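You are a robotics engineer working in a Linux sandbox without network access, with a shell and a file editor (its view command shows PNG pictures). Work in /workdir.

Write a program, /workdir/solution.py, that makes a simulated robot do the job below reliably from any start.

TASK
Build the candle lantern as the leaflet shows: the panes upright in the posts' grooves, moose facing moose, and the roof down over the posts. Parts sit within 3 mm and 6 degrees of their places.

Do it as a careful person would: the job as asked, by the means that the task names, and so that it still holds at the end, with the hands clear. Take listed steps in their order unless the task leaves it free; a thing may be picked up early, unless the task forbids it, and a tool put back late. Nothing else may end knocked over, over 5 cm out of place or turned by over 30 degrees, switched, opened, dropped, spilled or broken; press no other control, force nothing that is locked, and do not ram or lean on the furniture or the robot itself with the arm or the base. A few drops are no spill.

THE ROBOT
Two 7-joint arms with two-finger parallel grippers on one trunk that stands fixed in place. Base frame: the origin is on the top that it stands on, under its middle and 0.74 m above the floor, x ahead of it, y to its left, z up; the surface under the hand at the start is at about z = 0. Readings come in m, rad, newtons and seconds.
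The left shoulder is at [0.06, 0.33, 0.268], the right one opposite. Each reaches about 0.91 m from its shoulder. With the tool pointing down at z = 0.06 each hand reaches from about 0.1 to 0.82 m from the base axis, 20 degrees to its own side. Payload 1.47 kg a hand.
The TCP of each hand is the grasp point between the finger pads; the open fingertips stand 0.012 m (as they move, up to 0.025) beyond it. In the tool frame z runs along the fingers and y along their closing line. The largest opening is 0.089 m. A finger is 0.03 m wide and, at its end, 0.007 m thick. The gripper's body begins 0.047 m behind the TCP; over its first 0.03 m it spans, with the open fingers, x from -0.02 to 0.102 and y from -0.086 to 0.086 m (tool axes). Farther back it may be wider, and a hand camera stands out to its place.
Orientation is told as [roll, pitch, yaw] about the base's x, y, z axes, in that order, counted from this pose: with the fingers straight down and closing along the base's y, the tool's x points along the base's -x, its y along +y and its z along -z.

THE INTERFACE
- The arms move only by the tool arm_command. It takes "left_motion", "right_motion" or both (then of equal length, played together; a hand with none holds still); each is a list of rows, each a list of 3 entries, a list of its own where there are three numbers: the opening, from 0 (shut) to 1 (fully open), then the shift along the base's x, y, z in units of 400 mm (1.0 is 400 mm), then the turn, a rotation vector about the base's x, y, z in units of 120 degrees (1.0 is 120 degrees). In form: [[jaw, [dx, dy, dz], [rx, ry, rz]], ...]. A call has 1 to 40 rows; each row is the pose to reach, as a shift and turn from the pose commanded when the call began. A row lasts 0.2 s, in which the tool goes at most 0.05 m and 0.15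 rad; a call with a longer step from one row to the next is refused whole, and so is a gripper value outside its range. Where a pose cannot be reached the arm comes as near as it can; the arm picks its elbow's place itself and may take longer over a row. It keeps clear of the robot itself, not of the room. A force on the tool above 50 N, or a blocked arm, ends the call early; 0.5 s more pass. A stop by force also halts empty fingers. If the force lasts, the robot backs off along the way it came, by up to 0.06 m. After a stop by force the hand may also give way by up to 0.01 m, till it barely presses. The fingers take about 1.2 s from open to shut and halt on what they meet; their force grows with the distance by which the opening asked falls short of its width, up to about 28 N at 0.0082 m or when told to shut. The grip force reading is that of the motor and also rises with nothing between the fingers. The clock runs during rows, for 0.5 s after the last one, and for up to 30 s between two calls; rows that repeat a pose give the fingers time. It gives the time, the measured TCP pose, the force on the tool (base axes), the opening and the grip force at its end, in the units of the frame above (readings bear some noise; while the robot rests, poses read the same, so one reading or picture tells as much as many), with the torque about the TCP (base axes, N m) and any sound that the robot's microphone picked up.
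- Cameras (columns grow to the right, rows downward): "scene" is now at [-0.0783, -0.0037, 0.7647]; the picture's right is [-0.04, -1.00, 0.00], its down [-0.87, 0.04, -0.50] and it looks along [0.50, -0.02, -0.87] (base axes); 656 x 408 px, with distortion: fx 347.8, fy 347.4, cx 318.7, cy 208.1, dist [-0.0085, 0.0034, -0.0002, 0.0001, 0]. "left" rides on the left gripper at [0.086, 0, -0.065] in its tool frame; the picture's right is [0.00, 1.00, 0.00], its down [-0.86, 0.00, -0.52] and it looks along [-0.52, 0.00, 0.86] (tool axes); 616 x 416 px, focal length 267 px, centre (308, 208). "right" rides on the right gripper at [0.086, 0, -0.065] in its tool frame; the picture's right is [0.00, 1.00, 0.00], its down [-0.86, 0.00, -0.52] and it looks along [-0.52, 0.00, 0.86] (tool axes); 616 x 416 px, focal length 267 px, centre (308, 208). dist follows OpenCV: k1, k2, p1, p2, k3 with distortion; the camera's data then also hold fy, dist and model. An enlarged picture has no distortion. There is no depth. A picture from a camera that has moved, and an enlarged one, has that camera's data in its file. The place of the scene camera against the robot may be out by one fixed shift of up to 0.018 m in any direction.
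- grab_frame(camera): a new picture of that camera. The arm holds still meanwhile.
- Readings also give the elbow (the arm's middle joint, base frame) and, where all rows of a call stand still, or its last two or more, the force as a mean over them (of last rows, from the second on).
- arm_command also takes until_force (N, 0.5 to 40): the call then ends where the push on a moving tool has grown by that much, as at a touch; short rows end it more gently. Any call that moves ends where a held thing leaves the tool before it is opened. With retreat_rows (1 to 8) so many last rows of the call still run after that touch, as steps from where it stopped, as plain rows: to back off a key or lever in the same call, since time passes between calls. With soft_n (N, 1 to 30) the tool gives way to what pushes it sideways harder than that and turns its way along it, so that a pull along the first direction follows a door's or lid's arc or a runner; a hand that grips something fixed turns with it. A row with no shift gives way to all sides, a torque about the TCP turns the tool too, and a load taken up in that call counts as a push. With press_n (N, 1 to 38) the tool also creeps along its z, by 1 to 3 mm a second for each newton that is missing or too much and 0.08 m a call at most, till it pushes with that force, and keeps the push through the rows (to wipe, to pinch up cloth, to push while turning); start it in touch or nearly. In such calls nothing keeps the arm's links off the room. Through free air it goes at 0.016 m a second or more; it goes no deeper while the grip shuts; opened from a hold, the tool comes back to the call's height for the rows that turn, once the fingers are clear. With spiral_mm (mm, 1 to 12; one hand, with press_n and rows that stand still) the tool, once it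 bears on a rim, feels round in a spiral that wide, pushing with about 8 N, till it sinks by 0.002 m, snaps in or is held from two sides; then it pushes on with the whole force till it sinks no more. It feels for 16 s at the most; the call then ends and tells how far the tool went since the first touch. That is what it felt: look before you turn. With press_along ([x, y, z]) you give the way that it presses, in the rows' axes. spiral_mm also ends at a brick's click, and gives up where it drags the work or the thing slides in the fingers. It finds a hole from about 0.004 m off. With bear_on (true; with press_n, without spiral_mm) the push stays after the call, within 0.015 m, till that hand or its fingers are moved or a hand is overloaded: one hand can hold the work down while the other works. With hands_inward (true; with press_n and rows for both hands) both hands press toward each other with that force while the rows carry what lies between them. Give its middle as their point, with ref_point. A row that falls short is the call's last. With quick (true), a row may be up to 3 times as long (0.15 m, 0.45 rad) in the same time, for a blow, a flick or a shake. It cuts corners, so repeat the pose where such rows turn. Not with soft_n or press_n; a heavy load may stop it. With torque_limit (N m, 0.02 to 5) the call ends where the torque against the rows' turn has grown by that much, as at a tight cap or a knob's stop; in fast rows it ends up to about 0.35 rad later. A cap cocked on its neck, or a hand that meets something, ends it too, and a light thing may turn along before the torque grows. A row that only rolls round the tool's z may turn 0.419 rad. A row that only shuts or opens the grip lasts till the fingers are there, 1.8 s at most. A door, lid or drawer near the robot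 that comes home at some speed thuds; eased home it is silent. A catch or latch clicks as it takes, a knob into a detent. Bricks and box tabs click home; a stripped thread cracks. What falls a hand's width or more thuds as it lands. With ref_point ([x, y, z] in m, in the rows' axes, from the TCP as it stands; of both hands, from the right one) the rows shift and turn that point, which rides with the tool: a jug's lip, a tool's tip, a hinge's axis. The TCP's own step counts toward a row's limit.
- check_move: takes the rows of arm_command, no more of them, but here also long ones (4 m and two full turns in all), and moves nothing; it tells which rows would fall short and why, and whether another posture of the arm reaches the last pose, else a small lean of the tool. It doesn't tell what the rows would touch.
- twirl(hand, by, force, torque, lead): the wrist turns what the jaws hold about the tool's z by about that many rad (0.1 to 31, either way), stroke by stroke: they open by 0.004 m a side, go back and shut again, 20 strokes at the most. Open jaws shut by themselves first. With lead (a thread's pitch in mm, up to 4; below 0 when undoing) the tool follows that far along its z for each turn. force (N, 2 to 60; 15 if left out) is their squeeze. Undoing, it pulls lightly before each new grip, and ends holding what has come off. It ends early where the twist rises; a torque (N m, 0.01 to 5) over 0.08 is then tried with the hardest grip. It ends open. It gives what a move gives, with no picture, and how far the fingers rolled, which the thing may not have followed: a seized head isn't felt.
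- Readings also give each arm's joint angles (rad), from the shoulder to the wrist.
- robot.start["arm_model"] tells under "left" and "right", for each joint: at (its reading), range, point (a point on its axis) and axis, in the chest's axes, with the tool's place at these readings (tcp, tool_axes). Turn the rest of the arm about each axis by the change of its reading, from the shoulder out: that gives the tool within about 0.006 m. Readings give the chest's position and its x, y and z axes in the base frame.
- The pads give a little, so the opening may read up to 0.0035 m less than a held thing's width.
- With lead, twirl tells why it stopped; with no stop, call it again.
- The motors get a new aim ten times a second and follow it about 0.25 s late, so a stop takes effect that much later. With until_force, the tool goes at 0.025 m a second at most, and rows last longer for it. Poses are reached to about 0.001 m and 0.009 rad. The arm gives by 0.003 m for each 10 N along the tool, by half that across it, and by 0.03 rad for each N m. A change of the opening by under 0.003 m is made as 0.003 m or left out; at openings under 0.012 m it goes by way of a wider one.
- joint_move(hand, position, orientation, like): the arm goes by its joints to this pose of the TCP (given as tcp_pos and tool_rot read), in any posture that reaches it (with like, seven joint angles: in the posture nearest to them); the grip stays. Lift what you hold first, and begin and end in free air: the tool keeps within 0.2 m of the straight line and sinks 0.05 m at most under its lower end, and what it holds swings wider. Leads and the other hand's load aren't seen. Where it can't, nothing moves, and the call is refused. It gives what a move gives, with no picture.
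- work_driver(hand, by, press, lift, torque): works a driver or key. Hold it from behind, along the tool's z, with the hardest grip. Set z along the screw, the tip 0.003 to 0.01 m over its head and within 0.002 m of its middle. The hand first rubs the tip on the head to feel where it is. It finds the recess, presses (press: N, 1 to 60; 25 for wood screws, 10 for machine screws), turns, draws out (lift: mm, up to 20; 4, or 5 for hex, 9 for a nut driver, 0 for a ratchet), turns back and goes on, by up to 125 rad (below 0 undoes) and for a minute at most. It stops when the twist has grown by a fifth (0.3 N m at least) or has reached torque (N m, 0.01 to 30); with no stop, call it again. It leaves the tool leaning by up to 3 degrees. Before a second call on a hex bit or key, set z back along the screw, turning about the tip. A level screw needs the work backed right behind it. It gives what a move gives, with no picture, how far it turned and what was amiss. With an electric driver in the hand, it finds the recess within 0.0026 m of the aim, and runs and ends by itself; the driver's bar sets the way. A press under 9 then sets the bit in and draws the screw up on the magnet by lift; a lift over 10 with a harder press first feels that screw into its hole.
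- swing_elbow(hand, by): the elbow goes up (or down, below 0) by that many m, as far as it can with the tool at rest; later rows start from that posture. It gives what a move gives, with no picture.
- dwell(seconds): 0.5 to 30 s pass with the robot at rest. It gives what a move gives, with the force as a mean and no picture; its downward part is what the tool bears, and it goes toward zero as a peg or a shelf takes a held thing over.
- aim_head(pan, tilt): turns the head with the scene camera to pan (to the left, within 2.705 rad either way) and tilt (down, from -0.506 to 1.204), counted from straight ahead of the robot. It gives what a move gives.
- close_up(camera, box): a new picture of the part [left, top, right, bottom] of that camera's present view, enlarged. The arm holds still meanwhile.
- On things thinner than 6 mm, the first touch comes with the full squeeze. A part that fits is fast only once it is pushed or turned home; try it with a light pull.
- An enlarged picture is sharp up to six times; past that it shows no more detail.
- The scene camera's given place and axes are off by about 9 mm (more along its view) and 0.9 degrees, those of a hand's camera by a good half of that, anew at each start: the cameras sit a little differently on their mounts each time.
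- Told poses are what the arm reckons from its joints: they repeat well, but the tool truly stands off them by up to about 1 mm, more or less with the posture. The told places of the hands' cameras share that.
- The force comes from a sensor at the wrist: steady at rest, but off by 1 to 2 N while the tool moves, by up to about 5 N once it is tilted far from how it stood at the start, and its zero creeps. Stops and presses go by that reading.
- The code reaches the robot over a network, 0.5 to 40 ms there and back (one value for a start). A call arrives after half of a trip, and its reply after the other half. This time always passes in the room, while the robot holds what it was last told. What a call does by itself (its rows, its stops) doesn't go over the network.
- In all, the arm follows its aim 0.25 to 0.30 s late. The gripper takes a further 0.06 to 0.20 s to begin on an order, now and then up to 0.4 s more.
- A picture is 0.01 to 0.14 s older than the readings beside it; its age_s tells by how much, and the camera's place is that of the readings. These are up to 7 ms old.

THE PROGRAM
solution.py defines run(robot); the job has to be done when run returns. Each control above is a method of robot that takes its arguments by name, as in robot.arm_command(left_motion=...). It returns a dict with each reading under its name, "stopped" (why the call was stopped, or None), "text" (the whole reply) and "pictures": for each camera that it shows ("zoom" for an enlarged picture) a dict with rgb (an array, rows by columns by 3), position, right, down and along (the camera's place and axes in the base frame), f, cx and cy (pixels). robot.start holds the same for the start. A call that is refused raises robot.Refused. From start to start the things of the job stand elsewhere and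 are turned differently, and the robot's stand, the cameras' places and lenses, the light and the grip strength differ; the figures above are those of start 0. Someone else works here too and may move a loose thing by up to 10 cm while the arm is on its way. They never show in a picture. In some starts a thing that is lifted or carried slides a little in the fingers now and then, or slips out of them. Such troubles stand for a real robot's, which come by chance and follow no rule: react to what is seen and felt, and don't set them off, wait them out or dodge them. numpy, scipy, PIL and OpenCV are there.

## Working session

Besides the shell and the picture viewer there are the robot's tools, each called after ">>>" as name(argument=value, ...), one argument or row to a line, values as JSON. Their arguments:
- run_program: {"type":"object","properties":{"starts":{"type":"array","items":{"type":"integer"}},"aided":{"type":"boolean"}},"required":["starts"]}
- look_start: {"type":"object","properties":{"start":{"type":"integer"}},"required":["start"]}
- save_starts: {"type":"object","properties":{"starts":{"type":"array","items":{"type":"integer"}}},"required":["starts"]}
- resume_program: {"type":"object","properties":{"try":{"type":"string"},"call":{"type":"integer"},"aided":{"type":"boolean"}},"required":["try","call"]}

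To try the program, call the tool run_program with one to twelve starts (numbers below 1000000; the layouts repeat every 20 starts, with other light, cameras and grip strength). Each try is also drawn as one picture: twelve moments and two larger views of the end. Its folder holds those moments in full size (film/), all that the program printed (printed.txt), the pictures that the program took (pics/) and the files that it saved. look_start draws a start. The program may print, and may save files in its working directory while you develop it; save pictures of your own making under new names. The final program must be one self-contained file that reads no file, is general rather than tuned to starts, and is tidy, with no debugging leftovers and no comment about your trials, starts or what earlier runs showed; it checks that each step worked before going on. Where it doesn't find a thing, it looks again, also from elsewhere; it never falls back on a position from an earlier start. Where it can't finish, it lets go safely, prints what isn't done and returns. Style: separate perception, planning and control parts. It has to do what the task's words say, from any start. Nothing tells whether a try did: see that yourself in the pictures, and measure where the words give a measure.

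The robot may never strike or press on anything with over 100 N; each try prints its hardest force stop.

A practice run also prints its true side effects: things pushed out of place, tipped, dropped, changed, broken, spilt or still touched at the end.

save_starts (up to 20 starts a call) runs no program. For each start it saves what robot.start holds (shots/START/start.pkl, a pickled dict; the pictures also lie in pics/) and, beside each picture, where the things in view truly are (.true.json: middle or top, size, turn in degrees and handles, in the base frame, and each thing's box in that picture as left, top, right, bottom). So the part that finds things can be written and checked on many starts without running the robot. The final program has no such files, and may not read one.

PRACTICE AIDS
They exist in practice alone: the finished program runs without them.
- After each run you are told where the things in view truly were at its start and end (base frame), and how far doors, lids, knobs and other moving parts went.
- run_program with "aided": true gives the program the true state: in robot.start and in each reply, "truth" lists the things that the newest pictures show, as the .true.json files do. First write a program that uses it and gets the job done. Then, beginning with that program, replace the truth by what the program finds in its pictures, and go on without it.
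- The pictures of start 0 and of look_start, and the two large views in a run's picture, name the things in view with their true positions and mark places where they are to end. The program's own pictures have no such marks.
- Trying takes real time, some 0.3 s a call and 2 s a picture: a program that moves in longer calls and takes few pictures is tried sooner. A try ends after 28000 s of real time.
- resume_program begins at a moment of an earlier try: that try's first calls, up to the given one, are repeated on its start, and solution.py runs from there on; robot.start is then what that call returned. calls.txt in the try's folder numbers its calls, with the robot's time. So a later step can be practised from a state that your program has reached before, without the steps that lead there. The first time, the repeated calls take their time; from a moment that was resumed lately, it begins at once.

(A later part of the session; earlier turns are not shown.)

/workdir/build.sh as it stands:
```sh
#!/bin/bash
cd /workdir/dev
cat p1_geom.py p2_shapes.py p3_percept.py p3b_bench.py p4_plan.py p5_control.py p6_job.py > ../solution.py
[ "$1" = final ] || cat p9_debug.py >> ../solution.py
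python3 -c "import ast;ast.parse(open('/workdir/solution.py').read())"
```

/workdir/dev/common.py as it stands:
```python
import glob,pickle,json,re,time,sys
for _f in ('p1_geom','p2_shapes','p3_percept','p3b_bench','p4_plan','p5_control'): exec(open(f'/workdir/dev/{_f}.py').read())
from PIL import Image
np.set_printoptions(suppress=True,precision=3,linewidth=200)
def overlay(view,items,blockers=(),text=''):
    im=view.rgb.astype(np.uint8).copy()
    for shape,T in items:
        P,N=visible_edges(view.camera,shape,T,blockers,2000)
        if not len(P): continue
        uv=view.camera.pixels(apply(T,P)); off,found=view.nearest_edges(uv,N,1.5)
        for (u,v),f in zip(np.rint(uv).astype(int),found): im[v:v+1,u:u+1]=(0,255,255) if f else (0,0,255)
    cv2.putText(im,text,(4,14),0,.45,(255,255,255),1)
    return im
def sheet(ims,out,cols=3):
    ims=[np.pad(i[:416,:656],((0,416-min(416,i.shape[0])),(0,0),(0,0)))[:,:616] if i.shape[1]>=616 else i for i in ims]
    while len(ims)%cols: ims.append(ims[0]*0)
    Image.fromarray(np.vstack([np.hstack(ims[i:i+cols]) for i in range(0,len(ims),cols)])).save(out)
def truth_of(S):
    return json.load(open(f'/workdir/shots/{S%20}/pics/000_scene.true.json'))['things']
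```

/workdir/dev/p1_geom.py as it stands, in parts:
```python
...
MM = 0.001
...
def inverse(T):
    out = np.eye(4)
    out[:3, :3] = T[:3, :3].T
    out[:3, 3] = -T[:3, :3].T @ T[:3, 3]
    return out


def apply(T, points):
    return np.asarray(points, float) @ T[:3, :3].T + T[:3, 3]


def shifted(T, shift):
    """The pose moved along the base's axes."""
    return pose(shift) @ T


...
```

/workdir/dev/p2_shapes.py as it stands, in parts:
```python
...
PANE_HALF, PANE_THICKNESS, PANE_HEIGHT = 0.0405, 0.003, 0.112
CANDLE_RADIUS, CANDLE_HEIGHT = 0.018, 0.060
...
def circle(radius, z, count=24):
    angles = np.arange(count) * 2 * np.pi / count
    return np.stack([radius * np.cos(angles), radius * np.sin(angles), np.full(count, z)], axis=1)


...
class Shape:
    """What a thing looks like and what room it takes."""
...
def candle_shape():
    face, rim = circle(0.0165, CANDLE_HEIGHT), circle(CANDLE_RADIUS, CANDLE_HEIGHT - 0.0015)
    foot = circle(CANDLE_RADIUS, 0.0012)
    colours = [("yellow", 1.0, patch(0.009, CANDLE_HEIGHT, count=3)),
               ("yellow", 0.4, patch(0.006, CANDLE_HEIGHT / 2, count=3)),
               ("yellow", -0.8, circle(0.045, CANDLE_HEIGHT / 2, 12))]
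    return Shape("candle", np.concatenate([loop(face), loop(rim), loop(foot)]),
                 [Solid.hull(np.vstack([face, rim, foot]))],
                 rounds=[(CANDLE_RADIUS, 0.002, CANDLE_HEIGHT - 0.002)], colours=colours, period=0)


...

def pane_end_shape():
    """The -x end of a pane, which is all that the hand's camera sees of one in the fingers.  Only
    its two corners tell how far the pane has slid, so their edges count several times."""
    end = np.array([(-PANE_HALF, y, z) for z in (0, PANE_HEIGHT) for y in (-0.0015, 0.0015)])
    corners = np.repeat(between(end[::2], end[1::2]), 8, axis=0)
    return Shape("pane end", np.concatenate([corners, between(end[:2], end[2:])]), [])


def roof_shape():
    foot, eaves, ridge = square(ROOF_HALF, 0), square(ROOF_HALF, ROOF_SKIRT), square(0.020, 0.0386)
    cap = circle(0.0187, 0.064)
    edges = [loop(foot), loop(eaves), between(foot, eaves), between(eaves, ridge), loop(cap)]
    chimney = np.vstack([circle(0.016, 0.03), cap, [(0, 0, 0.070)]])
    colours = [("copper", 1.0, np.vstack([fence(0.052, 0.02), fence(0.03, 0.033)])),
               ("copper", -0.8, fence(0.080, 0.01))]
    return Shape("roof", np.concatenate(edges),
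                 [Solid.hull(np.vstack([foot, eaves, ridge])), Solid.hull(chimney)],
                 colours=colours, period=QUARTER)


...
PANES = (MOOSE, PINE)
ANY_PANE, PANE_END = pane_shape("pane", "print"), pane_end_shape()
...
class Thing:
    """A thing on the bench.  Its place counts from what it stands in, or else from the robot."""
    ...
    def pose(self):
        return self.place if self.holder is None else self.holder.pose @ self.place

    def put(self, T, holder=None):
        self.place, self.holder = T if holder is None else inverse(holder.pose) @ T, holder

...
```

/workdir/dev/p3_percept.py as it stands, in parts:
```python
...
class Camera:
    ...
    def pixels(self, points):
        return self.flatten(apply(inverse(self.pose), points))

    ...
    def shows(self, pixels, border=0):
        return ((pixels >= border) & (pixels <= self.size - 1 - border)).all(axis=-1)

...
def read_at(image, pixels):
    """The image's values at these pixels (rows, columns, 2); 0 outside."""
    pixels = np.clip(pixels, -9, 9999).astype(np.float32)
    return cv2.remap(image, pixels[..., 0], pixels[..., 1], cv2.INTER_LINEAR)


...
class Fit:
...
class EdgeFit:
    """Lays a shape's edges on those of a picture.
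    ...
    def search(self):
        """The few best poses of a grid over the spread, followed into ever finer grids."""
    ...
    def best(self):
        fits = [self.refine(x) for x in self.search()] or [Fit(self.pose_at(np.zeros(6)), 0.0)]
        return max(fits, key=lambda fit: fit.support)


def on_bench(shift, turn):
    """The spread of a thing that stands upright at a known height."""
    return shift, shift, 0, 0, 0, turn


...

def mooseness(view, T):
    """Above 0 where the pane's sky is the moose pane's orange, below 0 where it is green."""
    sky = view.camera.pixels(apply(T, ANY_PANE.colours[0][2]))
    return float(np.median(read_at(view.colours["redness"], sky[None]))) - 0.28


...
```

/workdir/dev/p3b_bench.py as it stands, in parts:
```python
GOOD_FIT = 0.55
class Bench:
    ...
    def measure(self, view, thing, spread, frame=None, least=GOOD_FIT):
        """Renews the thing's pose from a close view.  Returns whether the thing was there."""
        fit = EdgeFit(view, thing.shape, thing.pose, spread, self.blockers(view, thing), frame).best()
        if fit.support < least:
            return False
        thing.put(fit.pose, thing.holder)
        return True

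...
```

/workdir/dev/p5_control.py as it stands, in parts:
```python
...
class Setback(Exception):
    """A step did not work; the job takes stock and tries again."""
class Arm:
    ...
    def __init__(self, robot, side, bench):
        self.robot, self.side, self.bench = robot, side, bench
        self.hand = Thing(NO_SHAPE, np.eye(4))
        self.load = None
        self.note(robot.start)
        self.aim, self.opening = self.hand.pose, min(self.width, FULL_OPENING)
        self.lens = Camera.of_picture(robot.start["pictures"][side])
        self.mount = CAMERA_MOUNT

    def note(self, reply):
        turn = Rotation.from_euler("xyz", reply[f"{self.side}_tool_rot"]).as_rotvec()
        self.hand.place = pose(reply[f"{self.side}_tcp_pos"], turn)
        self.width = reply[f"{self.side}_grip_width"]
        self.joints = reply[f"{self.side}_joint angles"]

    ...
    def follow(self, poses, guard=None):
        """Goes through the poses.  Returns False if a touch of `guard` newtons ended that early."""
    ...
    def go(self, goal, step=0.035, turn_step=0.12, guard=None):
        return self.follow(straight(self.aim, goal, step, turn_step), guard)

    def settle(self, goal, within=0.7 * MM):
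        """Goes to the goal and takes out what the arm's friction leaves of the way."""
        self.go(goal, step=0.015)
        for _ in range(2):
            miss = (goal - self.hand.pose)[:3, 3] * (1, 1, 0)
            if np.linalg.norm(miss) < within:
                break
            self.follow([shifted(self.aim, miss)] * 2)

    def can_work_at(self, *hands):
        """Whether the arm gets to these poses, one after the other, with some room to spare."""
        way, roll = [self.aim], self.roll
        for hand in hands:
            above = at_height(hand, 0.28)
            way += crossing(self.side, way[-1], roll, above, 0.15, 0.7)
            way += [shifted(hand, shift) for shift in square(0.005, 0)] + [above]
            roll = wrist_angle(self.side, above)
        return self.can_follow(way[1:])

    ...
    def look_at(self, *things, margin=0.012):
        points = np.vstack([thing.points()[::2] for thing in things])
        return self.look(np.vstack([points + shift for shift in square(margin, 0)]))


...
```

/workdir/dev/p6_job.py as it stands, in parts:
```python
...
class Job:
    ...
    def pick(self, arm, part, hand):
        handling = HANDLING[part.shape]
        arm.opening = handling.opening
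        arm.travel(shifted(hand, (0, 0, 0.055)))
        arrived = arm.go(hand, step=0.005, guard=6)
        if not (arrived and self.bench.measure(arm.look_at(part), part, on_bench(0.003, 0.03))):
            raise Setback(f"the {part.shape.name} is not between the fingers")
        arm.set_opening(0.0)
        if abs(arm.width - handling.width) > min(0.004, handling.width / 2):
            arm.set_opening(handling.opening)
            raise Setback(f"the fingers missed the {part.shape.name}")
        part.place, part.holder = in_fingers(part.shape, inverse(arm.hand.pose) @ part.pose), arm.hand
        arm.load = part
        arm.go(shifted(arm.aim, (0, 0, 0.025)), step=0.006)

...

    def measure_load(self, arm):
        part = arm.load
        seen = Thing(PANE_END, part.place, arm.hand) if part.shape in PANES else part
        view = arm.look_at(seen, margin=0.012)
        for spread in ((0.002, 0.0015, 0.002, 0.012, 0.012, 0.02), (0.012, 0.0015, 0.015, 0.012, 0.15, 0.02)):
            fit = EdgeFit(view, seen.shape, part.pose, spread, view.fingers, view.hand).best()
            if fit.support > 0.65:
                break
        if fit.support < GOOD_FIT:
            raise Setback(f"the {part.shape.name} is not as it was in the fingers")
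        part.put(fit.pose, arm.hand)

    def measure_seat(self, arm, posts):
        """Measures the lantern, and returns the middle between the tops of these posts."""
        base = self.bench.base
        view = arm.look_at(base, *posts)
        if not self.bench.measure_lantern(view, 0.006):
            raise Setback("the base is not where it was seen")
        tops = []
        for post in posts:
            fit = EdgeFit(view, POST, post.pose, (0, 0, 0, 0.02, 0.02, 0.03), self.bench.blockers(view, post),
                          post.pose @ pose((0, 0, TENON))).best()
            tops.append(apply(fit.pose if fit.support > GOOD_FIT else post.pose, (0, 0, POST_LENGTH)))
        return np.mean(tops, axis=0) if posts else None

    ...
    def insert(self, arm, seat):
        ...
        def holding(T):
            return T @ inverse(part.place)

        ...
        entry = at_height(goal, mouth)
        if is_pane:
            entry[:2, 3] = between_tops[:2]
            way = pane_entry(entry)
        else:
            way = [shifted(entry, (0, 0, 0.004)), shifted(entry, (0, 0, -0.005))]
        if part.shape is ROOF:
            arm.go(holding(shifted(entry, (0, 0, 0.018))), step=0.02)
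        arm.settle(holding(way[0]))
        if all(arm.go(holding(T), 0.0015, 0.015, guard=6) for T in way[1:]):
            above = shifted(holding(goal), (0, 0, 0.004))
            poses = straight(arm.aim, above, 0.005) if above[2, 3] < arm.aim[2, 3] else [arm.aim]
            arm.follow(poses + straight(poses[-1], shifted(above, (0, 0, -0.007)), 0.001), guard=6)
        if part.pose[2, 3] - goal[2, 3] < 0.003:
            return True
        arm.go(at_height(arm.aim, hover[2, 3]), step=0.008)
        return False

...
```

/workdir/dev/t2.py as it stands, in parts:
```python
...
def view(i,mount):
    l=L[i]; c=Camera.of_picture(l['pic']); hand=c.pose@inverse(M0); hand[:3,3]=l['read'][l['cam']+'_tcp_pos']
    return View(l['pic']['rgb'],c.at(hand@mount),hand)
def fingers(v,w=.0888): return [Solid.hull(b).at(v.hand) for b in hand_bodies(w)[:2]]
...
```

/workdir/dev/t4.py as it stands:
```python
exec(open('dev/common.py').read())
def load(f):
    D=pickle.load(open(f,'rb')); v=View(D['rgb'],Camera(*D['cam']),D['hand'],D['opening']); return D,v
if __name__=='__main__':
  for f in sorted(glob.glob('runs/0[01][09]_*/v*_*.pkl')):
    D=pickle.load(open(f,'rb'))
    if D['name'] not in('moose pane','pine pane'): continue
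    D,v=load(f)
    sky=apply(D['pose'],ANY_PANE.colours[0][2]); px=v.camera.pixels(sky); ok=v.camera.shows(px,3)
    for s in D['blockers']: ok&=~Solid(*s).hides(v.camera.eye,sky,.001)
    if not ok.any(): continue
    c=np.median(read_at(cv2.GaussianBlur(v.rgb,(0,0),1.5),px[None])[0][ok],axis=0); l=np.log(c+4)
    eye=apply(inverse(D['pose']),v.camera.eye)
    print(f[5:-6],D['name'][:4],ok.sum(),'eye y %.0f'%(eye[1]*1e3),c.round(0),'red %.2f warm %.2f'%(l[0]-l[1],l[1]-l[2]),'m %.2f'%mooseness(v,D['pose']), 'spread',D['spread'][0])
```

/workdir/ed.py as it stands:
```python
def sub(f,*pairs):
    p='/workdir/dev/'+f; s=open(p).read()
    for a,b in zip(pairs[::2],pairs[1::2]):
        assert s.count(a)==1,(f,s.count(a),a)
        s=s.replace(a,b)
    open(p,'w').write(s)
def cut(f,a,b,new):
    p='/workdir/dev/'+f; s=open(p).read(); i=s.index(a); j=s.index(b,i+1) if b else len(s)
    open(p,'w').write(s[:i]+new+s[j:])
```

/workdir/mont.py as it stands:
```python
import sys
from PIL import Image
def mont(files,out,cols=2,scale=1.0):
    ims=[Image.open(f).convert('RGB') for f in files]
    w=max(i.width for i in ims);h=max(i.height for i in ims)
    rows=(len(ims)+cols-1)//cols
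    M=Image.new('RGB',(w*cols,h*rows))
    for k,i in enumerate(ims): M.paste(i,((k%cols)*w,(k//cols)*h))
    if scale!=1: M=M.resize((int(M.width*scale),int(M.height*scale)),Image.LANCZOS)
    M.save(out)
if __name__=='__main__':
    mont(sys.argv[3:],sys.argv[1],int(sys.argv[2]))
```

```bash
cd /workdir; grep -n -B12 -A3 SETBACK runs/013_start7/log.txt | sed -E 's/ +/ /g' | cut -c1-200; echo; awk '/PICK right pine/{f=1} f' runs/013_start9/log.txt | sed -E 's/ +/ /g; s/\[ /[/g; s/STOP stopped in (row [0-9]+).*asked.*/TOUCH \1/' | cut -c1-190 | head -48
```

```text
95- 70 c40 FIT_ONE 
96- 70 c40 CHOOSE 
97- 72 c41 plan 1.87 left [373.7 -77.7 52. ] y-105.0 r[-0. 0.] [178.6 84. 74. ] y130.9 r[-0. 0.]
98- 72 c41 INSPECT left candle 
99- 74 c43 l 7 t52.1 [381.9 -49.1 195.2] [-0.005, -0.004, -1.831] F [-0.2, 0.1, 0.5] w 0.058 
100- 75 c44 fit v13 candle s0.63 n196 [374.3 -77. 0. ] y0.0 r[-0. 0.] d [0.6 0.7 0. ] [0. 0. 0.]
101- 75 c44 CHOOSE 
102- 76 c45 plan 1.94 left [374.3 -77. 52. ] y-105.0 r[-0. 0.] [178.6 84. 74. ] y130.9 r[-0. 0.]
103- 76 c45 PICK left candle 
104- 78 c47 l 6 t54.5 [374.7 -76.8 106.7] [0.002, 0.001, -1.832] F [-0.2, -0.1, 0.4] w 0.058 
105- 80 c48 l 11 g6 t57.2 [374.4 -76.7 52. ] [0.002, 0.0, -1.832] F [-0.2, -0.2, 0.1] w 0.058 
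106- 81 c49 fit v14 candle s0.19 n119 [374.9 -78. 0. ] y0.0 r[-0. 0.] d [ 0.5 -1.1 0. ] [0. 0. 0.]
107: 81 c49 SETBACK the candle is not between the fingers
108- 81 c49 TAKE_STOCK
109- 86 c51 l 28 t63.7 [239.8 540.4 399.9] [0.0, 0.002, 2.197] F [0.1, -0.3, 0.6] w 0.058 
110- 87 c52 fit v15 base s0.95 n144 [178.5 83.7 0. ] y40.7 r[-0. 0.] d [ 1.1 -0.1 0. ] [ 0. 0. -5.]

 326 c220 PICK right pine pane 
 327 c222 r 8 t282.9 [393.9 -191.9 161. ] [-0.005, 0.0, -1.824] F [-0.2, -0.4, 0.3] w 0.0239 
 329 c223 r 11 g6 t285.7 [394.4 -192.7 106.5] [-0.004, 0.0, -1.826] F [-0.2, -0.5, 0.4] w 0.0239 
 329 c224 fit v49 pine pane s0.75 n126 [393.5 -194.9 6. ] y75.2 r[-9. -33.] d [-2.4 0.2 0. ] [-0. 0. -2.]
 331 c225 r 2 t287.4 [394.5 -192.6 106.4] [-0.002, 0.0, -1.824] F [0.6, -0.7, 0.7] w 0.0028 
 333 c226 r 5 t289.0 [394. -192.7 131.1] [-0.005, 0.0, -1.824] F [0.1, -0.7, 0.1] w 0.0028 
 333 c226 INSERT right 
 337 c228 r 15 t292.6 [328.7 28.6 265.7] [0.005, 0.005, -0.655] F [-0.2, -0.6, -0.2] w 0.0028 
 337 c228 MEASURE_LOAD right
 337 c229 TRUE in hand pine pane [0.85 -0.54 -49.69] tilt 0 yaw 0
 338 c229 fit v50 pane end s0.86 n136 [327.5 30.6 166. ] y-37.5 r[20. 14.] d [-2.3 0.2 0.6] [1. 17. -0.]
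 338 c229 grip [-1.6 0.3 -99.7] y-0.0 r[1. 17.]
 338 c230 TRUE in hand pine pane [0.9 -0.6 -49.69] tilt 0 yaw 0
 338 c230 fit v51 lantern s0.83 n687 [359.2 63.7 0. ] y52.5 r[-0. 0.] d [1.1 -0.2 0. ] [0. 0. 2.]
 338 c230 fit v51 post s0.88 n93 [294.7 55.3 8. ] y-37.2 r[1. 1.] d [-0. 0. -0.] [0. 2. 6.]
 338 c230 fit v51 post s0.77 n86 [367.7 -0.7 8. ] y52.8 r[6. -4.] d [0. -0. -0.] [-0. -7. 5.]
 340 c231 r 2 t294.1 [323.7 32.4 243.5] [0.0, -0.126, -0.655] F [0.4, -0.1, 0.1] w 0.0028 
 342 c232 r 6 g6 t295.9 [324. 32.1 236.9] [0.0, -0.131, -0.653] F [-0.3, -0.6, 2.8] w 0.0028 
 344 c233 r 3 g6 t297.0 [320.8 34.2 236.5] [0.0, -0.133, -0.653] F [0.0, -0.7, 3.4] w 0.0028 
 348 c234 r 8 g6 t299.1 [326.8 30.8 236.5] [0.003, -0.061, -0.653] F [-0.2, -0.5, 0.2] w 0.0028 TOUCH row 8
 349 c235 r 4 t300.4 [326.8 31.2 266.4] [0.004, -0.063, -0.653] F [0.1, -0.6, -0.2] w 0.0028 
 349 c235 inserted False [-44.8 1.2 166.8] y-89.9 r[-46. -5.]
 349 c235 INSERT right 
 351 c237 r 3 t301.7 [331.2 27. 265.3] [-0.003, -0.021, -0.651] F [0.0, -0.5, 0.1] w 0.0028 
 351 c237 MEASURE_LOAD right
 351 c238 TRUE in hand pine pane [2.42 0.25 -48.36] tilt 5 yaw 0
 351 c238 fit v52 pane end s0.88 n136 [335.2 23.9 166.4] y-37.4 r[-11. -11.] d [3.5 -0. 0.8] [0. -12. -1.]
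 351 c238 grip [3.1 0.3 -99. ] y-0.0 r[1. 5.]
 352 c239 TRUE in hand pine pane [2.45 0.25 -48.36] tilt 5 yaw 0
 352 c239 fit v53 lantern s0.82 n699 [359.1 63.3 0. ] y52.5 r[-0. 0.] d [-0.4 -0.2 0. ] [0. 0. 1.]
 352 c239 fit v53 post s0.86 n93 [294.6 54.8 8. ] y-37.2 r[1. 1.] d [-0. 0. -0.] [1. 1. 4.]
 352 c239 fit v53 post s0.82 n93 [367.7 -1.1 8. ] y52.9 r[6. -4.] d [0. 0. -0.] [0. -8. 6.]
 353 c240 r 2 t303.2 [320.8 33.5 242.9] [0.001, -0.12, -0.651] F [0.1, -0.6, 0.2] w 0.0028 
 355 c241 r 6 g6 t304.9 [321.1 33.6 234.3] [0.002, -0.119, -0.651] F [0.0, -0.8, 0.5] w 0.0028 
 357 c242 r 3 g6 t306.1 [318.1 35.6 234.9] [-0.003, -0.112, -0.653] F [0.1, -0.6, 0.0] w 0.0028 
 360 c243 r 8 g6 t308.3 [327.1 29. 231.2] [-0.004, -0.005, -0.653] F [-0.2, -0.5, 0.0] w 0.0028 
 363 c244 r 5 g6 t309.9 [328.1 28.8 224.2] [-0.003, -0.007, -0.653] F [0.1, -0.6, 0.2] w 0.0028 
 372 c245 r 28 g6 t314.6 [328.2 29.2 129.2] [-0.004, -0.005, -0.653] F [-0.1, -0.7, 1.3] w 0.0028 TOUCH row 21
 380 c246 r 17 t318.6 [327.9 28.7 265. ] [-0.003, -0.007, -0.653] F [0.1, -0.5, 0.1] w 0.0028 
 380 c246 inserted False [-46.4 -0. 166.1] y-90.0 r[-2. 2.]
 380 c246 INSERT right 
 381 c248 r 1 t319.4 [328. 29. 263.7] [-0.003, -0.007, -0.653] F [-0.1, -0.7, 0.2] w 0.0028 
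 381 c248 MEASURE_LOAD right
 382 c249 TRUE in hand pine pane [2.46 -0.23 -48.72] tilt 4 yaw 0
 382 c249 fit v54 pane end s0.87 n142 [330.2 27.2 166.7] y-37.4 r[4. 9.] d [0.3 -0. 2. ] [-0. 11. 1.]
 382 c249 grip [2.3 0.3 -97. ] y-0.0 r[1. 16.]
 383 c250 TRUE in hand pine pane [2.48 -0.2 -48.72] tilt 4 yaw 0
 383 c250 fit v55 lantern s0.77 n691 [359.3 63.3 0. ] y52.4 r[-0. 0.] d [0.1 -0.2 0. ] [0. 0. -2.]
```

```bash
cd /workdir; python3 - <<'EOF'
exec(open('dev/t4.py').read().split("if __name__")[0])
ims=[]
for f in ['runs/013_start9/v049_1.pkl','runs/013_start9/v050_1.pkl','runs/013_start9/v052_1.pkl']+[f for f in sorted(glob.glob('runs/013_start[348]/v*_1.pkl')) if pickle.load(open(f,'rb'))['name']=='pane end'][::4]:
    D,v=load(f); im=D['rgb'].copy()
    c=v.camera.pixels(apply(D['pose'],[(-PANE_HALF,0,0),(-PANE_HALF,0,PANE_HEIGHT)]))
    x=int(c[:,0].mean()); 
    for u,w in c.astype(int): im[w,u+20:u+40]=(0,255,255)
    im=(255*(im/255.)**.7).astype(np.uint8)
    ims.append(cv2.resize(im[:,x-55:x+55],None,fx=2,fy=2,interpolation=cv2.INTER_CUBIC)); print(f,v.camera.f)
Image.fromarray(np.hstack(ims)).save('m1.png')
EOF
```

```text
Traceback (most recent call last):
  File "<stdin>", line 7, in <module>
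IndexError: index 426 is out of bounds for axis 0 with size 416
```

View /workdir/m1.png

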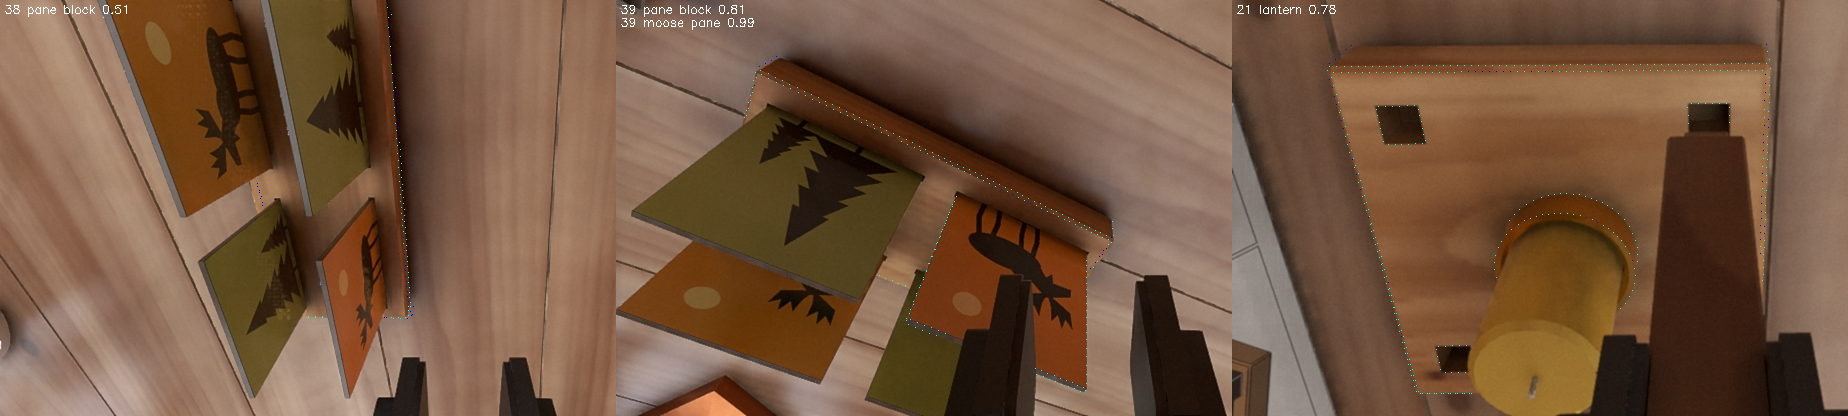

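```bash
cd /workdir; python3 - <<'EOF'
exec(open('dev/t4.py').read().split("if __name__")[0])
ims=[]
for f in ['runs/013_start9/v050_1.pkl','runs/013_start9/v052_1.pkl']+[f for f in sorted(glob.glob('runs/013_start[348]/v*_1.pkl')) if pickle.load(open(f,'rb'))['name']=='pane end'][::3]:
    D,v=load(f); im=D['rgb'].copy()
    c=v.camera.pixels(apply(D['pose'],[(-PANE_HALF,0,0),(-PANE_HALF,0,PANE_HEIGHT)]))
    x=int(c[:,0].mean()); 
    for u,w in c.astype(int): im[min(w,415),u+20:u+40]=(0,255,255)
    im=(255*(im/255.)**.7).astype(np.uint8)
    ims.append(cv2.resize(im[:,x-50:x+50],None,fx=2,fy=2,interpolation=cv2.INTER_CUBIC)); print(f,v.camera.f)
Image.fromarray(np.hstack(ims)).save('m1.png')
EOF
```

```text
runs/013_start9/v050_1.pkl 581.3
runs/013_start9/v052_1.pkl 569.4
runs/013_start3/v040_1.pkl 681.4
runs/013_start3/v055_1.pkl 671.1
runs/013_start4/v050_1.pkl 778.8
runs/013_start8/v045_1.pkl 681.8
```

View /workdir/m1.png

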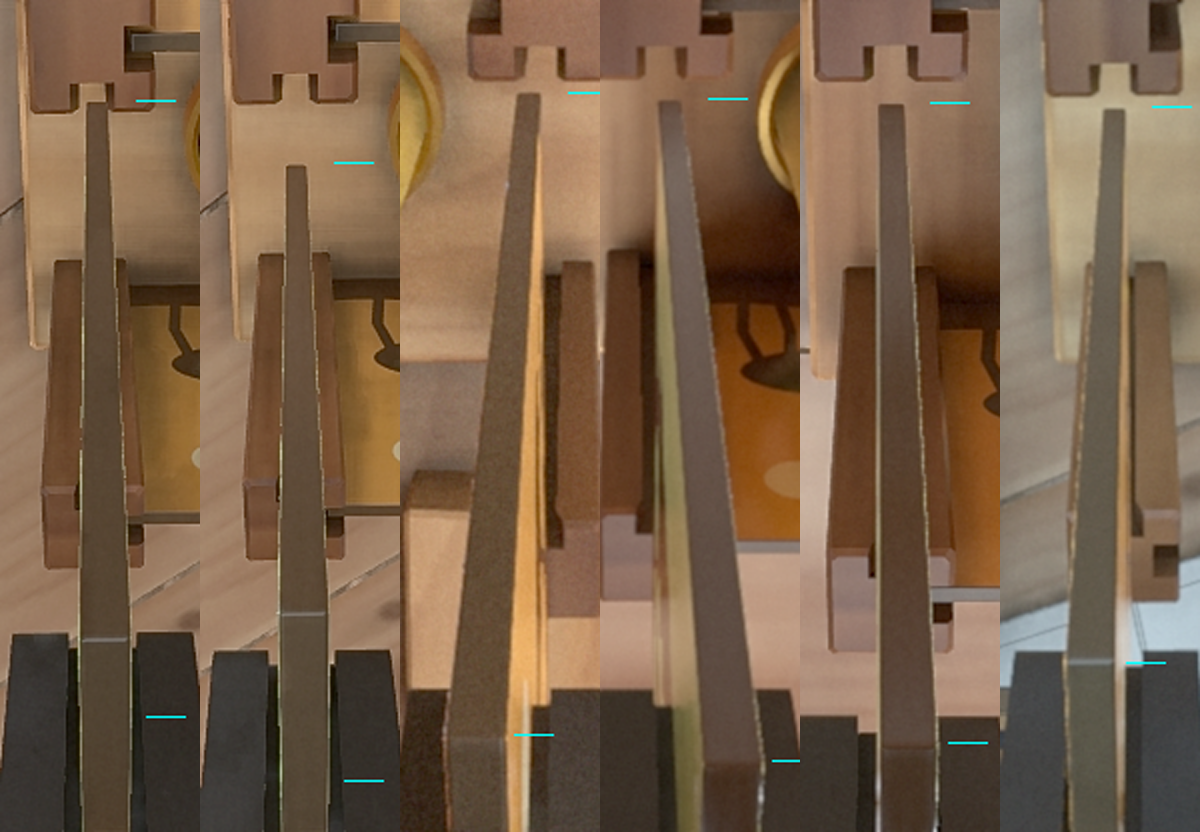

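```bash
cd /workdir; grep -E "fit v[0-9]+ candle" runs/013_start7/log.txt | awk '{print $4,$6,$7}' | tr '\n' ';'; python3 mont.py m1.png 3 runs/013_start7/v013.png runs/013_start7/v014.png runs/013_start7/v016.png
```

```text
v0 s0.93 n30;v0 s0.67 n39;v7 s0.93 n30;v7 s0.64 n39;v13 s0.63 n196;v14 s0.19 n119;v15 s1.00 n27;v15 s0.59 n34;v16 s0.66 n202;v17 s0.79 n128;v18 s1.00 n105;v20 s0.70 n114;
```

View /workdir/m1.png

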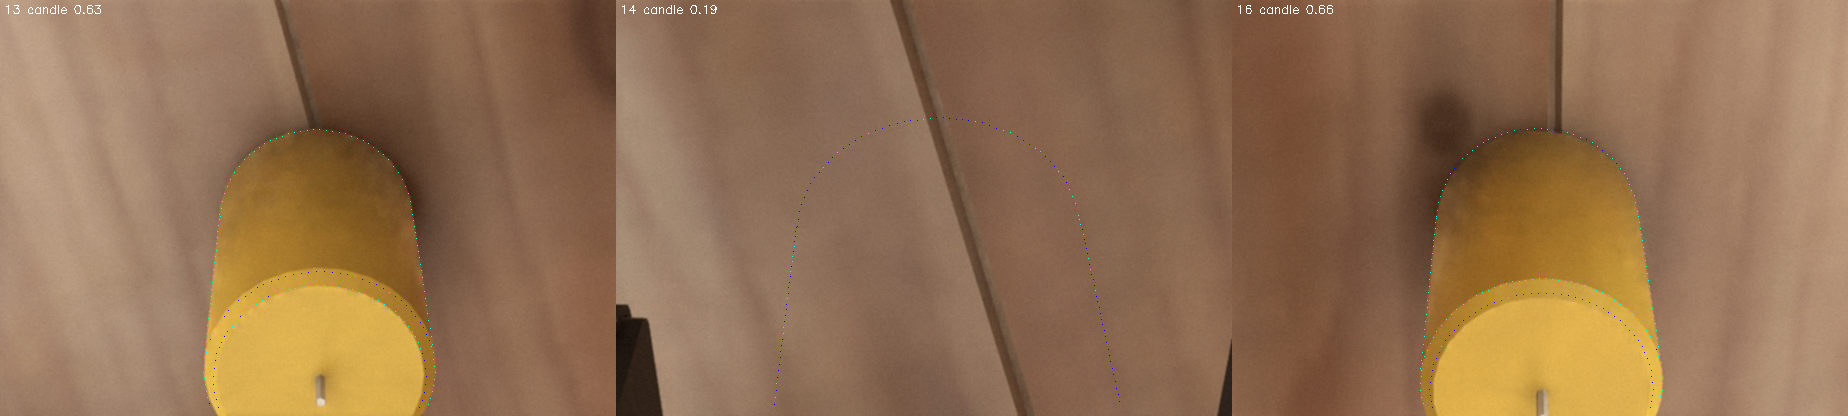

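```bash
cd /workdir; python3 - <<'EOF'
from ed import *
sub('p2_shapes.py','circle(0.0165, CANDLE_HEIGHT), circle(CANDLE_RADIUS, CANDLE_HEIGHT - 0.0015)','circle(0.016, CANDLE_HEIGHT), circle(CANDLE_RADIUS, CANDLE_HEIGHT - 0.002)','foot = circle(CANDLE_RADIUS, 0.0012)','foot = circle(CANDLE_RADIUS, 0.002)')
cut('p2_shapes.py','def pane_end_shape','def roof_shape','''def pane_end_shape():
    """The long edges of a pane's -x end, which faces the camera when the pane is in the fingers."""
    sides = [[(-PANE_HALF, y, 0.012), (-PANE_HALF, y, PANE_HEIGHT - 0.012)] for y in (-0.0015, 0.0015)]
    return Shape("pane end", np.array(sides), [])


''')
sub('p3_percept.py','def mooseness','''def held_pane(view, guess):
    """The pose of a pane in the fingers.  The camera sees only its end, a plain strip between two
    corners.  The strip's sides tell the pane's plane, the corners how far it has slid and swung."""
    fit = EdgeFit(view, PANE_END, guess, (0, 0.0015, 0, 0.012, 0, 0.02), view.fingers, view.hand).best()
    heights = np.arange(-0.05, PANE_HEIGHT + 0.008, 0.0001)
    lines = apply(fit.pose, [[(-PANE_HALF, y, z) for z in heights] for y in (-0.0007, 0, 0.0007)])
    pixels = view.camera.pixels(lines)
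    run = np.cumsum(np.r_[0, np.linalg.norm(np.diff(pixels[1], axis=0), axis=1)])
    even = np.searchsorted(run, np.arange(0, run[-1], 0.5))
    even = even[view.camera.shows(pixels[1, even], border=1)]
    profile = np.log(read_at(cv2.GaussianBlur(view.rgb, (0, 0), 0.7), pixels[:, even]).mean(axis=0) + 12)
    change = 2 * np.linalg.norm(ndimage.gaussian_filter1d(profile, 2.5, axis=0, order=1), axis=1)
    middle = np.searchsorted(heights[even], 0.55 * PANE_HEIGHT)
    corners = []
    for outward in (np.arange(middle, -1, -1), np.arange(middle, len(even))):
        strength = change[outward]
        before = np.maximum.accumulate(np.r_[[0.006] * 12, strength[:-12]])
        corners.append(outward[np.argmax(np.minimum(strength, 0.1) + 0.01 * strength - 2 * before)])
    seen = pixels[1, even[corners]]
    spread = np.array([0.7 * MM, 6 * MM, 0.04])

    def pose_at(x):
        shift, slide, swing = x * spread
        return view.hand @ pose((shift, 0, slide), (0, swing, 0)) @ inverse(view.hand) @ fit.pose

    def residuals(x):
        ends = apply(pose_at(x), [(-PANE_HALF, 0, 0), (-PANE_HALF, 0, PANE_HEIGHT)])
        return np.r_[(view.camera.pixels(ends) - seen)[:, 1] / 2, x]

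    x = least_squares(residuals, np.zeros(3)).x
    return Fit(pose_at(x), fit.support if np.abs(x).max() < 4 else 0.0)


def mooseness''')
EOF
cat > dev/t5.py <<'EOF'
exec(open('dev/t4.py').read().split("if __name__")[0])
for f in sorted(glob.glob('runs/01[03]_*/v*_1.pkl')):
    if pickle.load(open(f,'rb'))['name']!='pane end': continue
    D,v=load(f); L=open(f[:f.rindex('/')]+'/log.txt').read().split('\n'); n=int(f[-9:-6])
    k=[i for i,l in enumerate(L) if f'fit v{n} pane end' in l][0]; tr=[l for l in L[k-3:k] if 'TRUE' in l and 'pane' in l]
    g=inverse(v.hand)@D['guess']; g0=g.copy()
    t=np.array(re.search(r'\[(.*)\]',tr[-1]).group(1).split(),float) if tr else np.zeros(3)
    r=held_pane(v,D['guess']); h=inverse(v.hand)@r.pose
    c=apply(h,(0,0,.056))*1e3; old=apply(inverse(v.hand)@D['pose'],(0,0,.056))*1e3
    print(f[5:-6],'s%.2f'%r.support,'true',t.round(1),'new-true',(c-t).round(1),'pitch %.0f'%(h[0,2]*1e3),'old',(old-t).round(1)[[0,2]],'guess',(apply(g,(0,0,.056))*1e3-t).round(1)[[0,2]])
EOF
python3 dev/t5.py | sed -E 's/ +/ /g; s/\[ /[/g'
```

```text
010_start1/v040 s1.00 true [-2.4 0.7 -43.6] new-true [1.4 -0.8 -0.9] pitch 5 old [1.1 -0.5] guess [1.7 -0.2]
010_start1/v045 s1.00 true [0.2 0.7 -45.1] new-true [1.3 -0.9 -1.3] pitch 15 old [0.6 0.2] guess [2. 0.7]
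010_start1/v050 s1.00 true [-0.2 -0. -44. ] new-true [1.5 -0.1 -2.4] pitch 13 old [0.7 -0.7] guess [2.1 0.1]
010_start1/v055 s1.00 true [-1.4 -1. -44.3] new-true [2.1 0.9 -2.5] pitch 14 old [0.9 0.2] guess [2.8 0.5]
010_start3/v040 s0.96 true [0. 0.7 -43.8] new-true [0.8 -0.7 0.5] pitch 3 old [0.9 0.1] guess [0.9 -0. ]
010_start3/v045 s0.78 true [-0.2 -0.2 -43.6] new-true [0.5 -0.1 0.3] pitch -1 old [1. -0.6] guess [0.5 -1.1]
010_start3/v050 s1.00 true [-1.1 -0.2 -43.8] new-true [1.2 0. -1.3] pitch 5 old [0.9 -1. ] guess [1.4 -0.2]
010_start3/v055 s0.93 true [-1.3 -0.3 -43.8] new-true [1.2 0.1 0.5] pitch -2 old [0.9 0.5] guess [1.1 0.1]
010_start5/v041 s0.81 true [2.1 -0.2 -43.9] new-true [-0.6 0.5 1.1] pitch -6 old [-0.4 0.6] guess [-0.9 0.3]
010_start5/v046 s0.77 true [1.5 -0.1 -42.9] new-true [-0.3 -0. 1.3] pitch -10 old [0.2 0.2] guess [-0.8 -0.3]
010_start5/v051 s1.00 true [-1.7 -0.3 -43.8] new-true [1.5 0.2 -3.4] pitch 20 old [0.4 -1.2] guess [2.5 -0.1]
010_start5/v056 s0.97 true [0. -0.5 -44.3] new-true [-0.4 0.4 0.2] pitch 4 old [-0.7 0.8] guess [-0.2 0.4]
010_start6/v040 s1.00 true [-2.3 -0.1 -43.8] new-true [2.3 0.2 -2.3] pitch 10 old [1.8 -0.5] guess [2.8 -0.3]
010_start6/v045 s1.00 true [-1.9 -0.3 -43.3] new-true [1.8 0.5 -1.9] pitch 7 old [1.5 -0.6] guess [2.2 -0.3]
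010_start6/v050 s1.00 true [-1.6 0.7 -44. ] new-true [1.2 -0.5 -2.3] pitch 8 old [0.5 -0.3] guess [1.6 -0.3]
010_start6/v055 s1.00 true [-1.2 -1. -43.2] new-true [0.4 1.2 -3.2] pitch 10 old [-0.3 -1.6] guess [0.9 -0.7]
013_start2/v044 s1.00 true [-1.3 0.2 -44.1] new-true [0.1 -0.3 -0.4] pitch 3 old [-0. 0.2] guess [0.2 0.2]
013_start2/v049 s0.98 true [-0.1 0.5 -44.1] new-true [0.4 -0.5 0.2] pitch 0 old [0.4 0.2] guess [0.3 0.2]
013_start2/v054 s0.98 true [-0.9 0. -44.1] new-true [0.1 -0.1 -0.4] pitch 2 old [0.1 -0.3] guess [0.1 -0.4]
013_start2/v060 s1.00 true [-1.5 0.6 -43.8] new-true [2.2 -0.8 -2.5] pitch 10 old [1. 0.1] guess [2.7 0.5]
013_start3/v040 s1.00 true [-0.9 0.6 -43.6] new-true [1.3 -0.8 -2.7] pitch 6 old [0.7 -1.5] guess [1.8 -0.5]
013_start3/v045 s0.73 true [-1.2 0.4 -43.1] new-true [0.7 -0.5 -0.8] pitch -6 old [0.7 -1.2] guess [0.4 -0.8]
013_start3/v050 s1.00 true [-0.8 0.5 -43.2] new-true [0.3 -0.7 -0.9] pitch 1 old [0.4 -1.3] guess [0.2 -0.3]
013_start3/v055 s1.00 true [-0.6 -0.4 -43.3] new-true [0.6 0.4 -1. ] pitch 0 old [0.1 -0.6] guess [0.5 -0.6]
013_start4/v040 s0.96 true [-1.5 1.1 -43.7] new-true [1.6 -0.4 -2.8] pitch 7 old [0.7 -0.7] guess [2.2 -0.3]
013_start4/v045 s0.96 true [-1.2 0.2 -43.7] new-true [1.3 0.3 -0.8] pitch -1 old [1.1 -0.4] guess [1.3 -0.3]
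013_start4/v050 s0.88 true [-1.1 0.3 -43.8] new-true [1.7 0.4 -0.8] pitch 2 old [1.2 -0.3] guess [1.8 -0.1]
013_start4/v055 s0.99 true [-0.7 -0.3 -43.8] new-true [2.5 1. -2.7] pitch 7 old [1.2 -0.3] guess [3.1 0.3]
013_start7/v043 s0.94 true [-1.7 -0.2 -47.6] new-true [1.5 0.2 -0.8] pitch -3 old [0.5 1.3] guess [1.6 3.8]
013_start7/v048 s1.00 true [-0.9 0.4 -43.7] new-true [1.9 -0.3 -3. ] pitch 7 old [0.8 -0.7] guess [2.5 -0.5]
013_start7/v053 s1.00 true [-0.7 0.1 -43.8] new-true [1.4 -0.1 -1.5] pitch 13 old [0.6 -0. ] guess [1.8 0.1]
013_start7/v058 s0.98 true [-0.5 -0.4 -43.8] new-true [1.4 0.5 -1.9] pitch 16 old [0.6 -0.4] guess [1.8 -0.2]
013_start8/v040 s0.97 true [-1.3 -0.1 -44.2] new-true [1.2 -0.2 -1.9] pitch 3 old [0.3 -0. ] guess [1.4 0.2]
013_start8/v045 s1.00 true [1.1 -0.3 -48.3] new-true [0.8 0.3 -1.5] pitch 5 old [-1.2 2.6] guess [1.2 4.5]
013_start8/v050 s0.95 true [-0.7 0.4 -43.7] new-true [0.5 -0.5 -1.2] pitch 3 old [-0.3 0.2] guess [0.8 0.1]
013_start8/v055 s0.95 true [0.6 1.1 -43.6] new-true [-0.7 -1.2 -0.3] pitch -1 old [-0.9 0.1] guess [-0.6 -0. ]
013_start9/v040 s0.97 true [0.1 1.2 -44.4] new-true [0.2 -1.1 0.3] pitch 7 old [0.2 0.3] guess [0.3 0.1]
013_start9/v045 s1.00 true [-1.3 1. -43.9] new-true [1.6 -0.8 -2. ] pitch 14 old [0.6 0.1] guess [2.4 0.4]
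013_start9/v050 s1.00 true [0.8 -0.5 -49.7] new-true [0.8 0.8 -2.8] pitch 14 old [-1.5 6. ] guess [1.6 5.4]
013_start9/v052 s0.94 true [2.4 0.2 -48.4] new-true [0.2 -0. -1.8] pitch -56 old [0.9 5.4] guess [-3. 4.6]
013_start9/v054 s1.00 true [2.5 -0.2 -48.7] new-true [2.5 0.4 -6.2] pitch -37 old [0.7 7.7] guess [0.9 5.8]
013_start9/v056 s1.00 true [2. -0.1 -48.3] new-true [2.9 0.3 -6. ] pitch -30 old [0.6 7.4] guess [1.2 7.3]
```

```bash
cd /workdir; python3 - <<'EOF'
from ed import *
sub('p3_percept.py','''    spread = np.array([0.7 * MM, 6 * MM, 0.04])
''','''    spread, pinch = np.array([0.7 * MM, 6 * MM, 0.04]), view.hand @ pose((0, 0, -0.015))
''','return view.hand @ pose((shift, 0, slide), (0, swing, 0)) @ inverse(view.hand) @ fit.pose','return pinch @ pose((shift, 0, slide), (0, swing, 0)) @ inverse(pinch) @ fit.pose',
'def mooseness','''def held_part(view, shape, guess):
    """The pose of a part in the fingers, where it may have slid."""
    if shape in PANES:
        return held_pane(view, guess)
    as_gripped, slid = (EdgeFit(view, shape, guess, spread, view.fingers, view.hand).best() for spread in
                        ((0.002, 0.0015, 0.002, 0.012, 0.012, 0.02), (0.006, 0.0015, 0.018, 0.012, 0.1, 0.02)))
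    return slid if slid.support > as_gripped.support + 0.06 else as_gripped


def mooseness''')
cut('p6_job.py','    def measure_load','    def measure_seat','''    def measure_load(self, arm):
        part = arm.load
        part.place = arm.grip
        view = arm.look_at(Thing(PANE_END, part.place, arm.hand) if part.shape in PANES else part, margin=0.022)
        fit = held_part(view, part.shape, part.pose)
        if fit.support < GOOD_FIT:
            raise Setback(f"the {part.shape.name} is not as it was in the fingers")
        part.put(fit.pose, arm.hand)

''')
sub('p6_job.py','''        if not (arrived and self.bench.measure(arm.look_at(part), part, on_bench(0.003, 0.03))):
''','''        spread = (0, 0.003, 0, 0, 0, 0.03) if part.shape in PANES else on_bench(0.003, 0.03)
        if not (arrived and self.bench.measure(arm.look_at(part), part, spread)):
''','''        arm.load = part
''','''        arm.load, arm.grip = part, part.place
''','''        arm.settle(holding(way[0]))
        if all(arm.go(holding(T), 0.0015, 0.015, guard=6) for T in way[1:]):
''','''        unloaded = arm.force
        if arm.settle(holding(way[0])) and all(arm.go(holding(T), 0.0015, 0.015, guard=4 if is_pane else 6)
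                                               and not (is_pane and arm.force - unloaded > 1.8) for T in way[1:]):
''')
cut('p5_control.py','    def settle','    def can_work_at','''    def settle(self, goal, within=0.7 * MM):
        """Goes to the goal and takes out what the arm's friction leaves of the way.  Returns False
        if it touched something."""
        if not self.go(goal, step=0.005, guard=4):
            return False
        for _ in range(2):
            miss = (goal - self.hand.pose)[:3, 3] * (1, 1, 0)
            if np.linalg.norm(miss) > within:
                self.follow([shifted(self.aim, miss)] * 2)
        return True

''')
sub('p5_control.py','''        self.load = None
        self.note''','''        self.load = self.grip = None
        self.note''','''        self.joints = reply''','''        self.force = reply[f"{self.side}_force"][2]
        self.joints = reply''')
EOF
./build.sh
```

```text
(no output)
```

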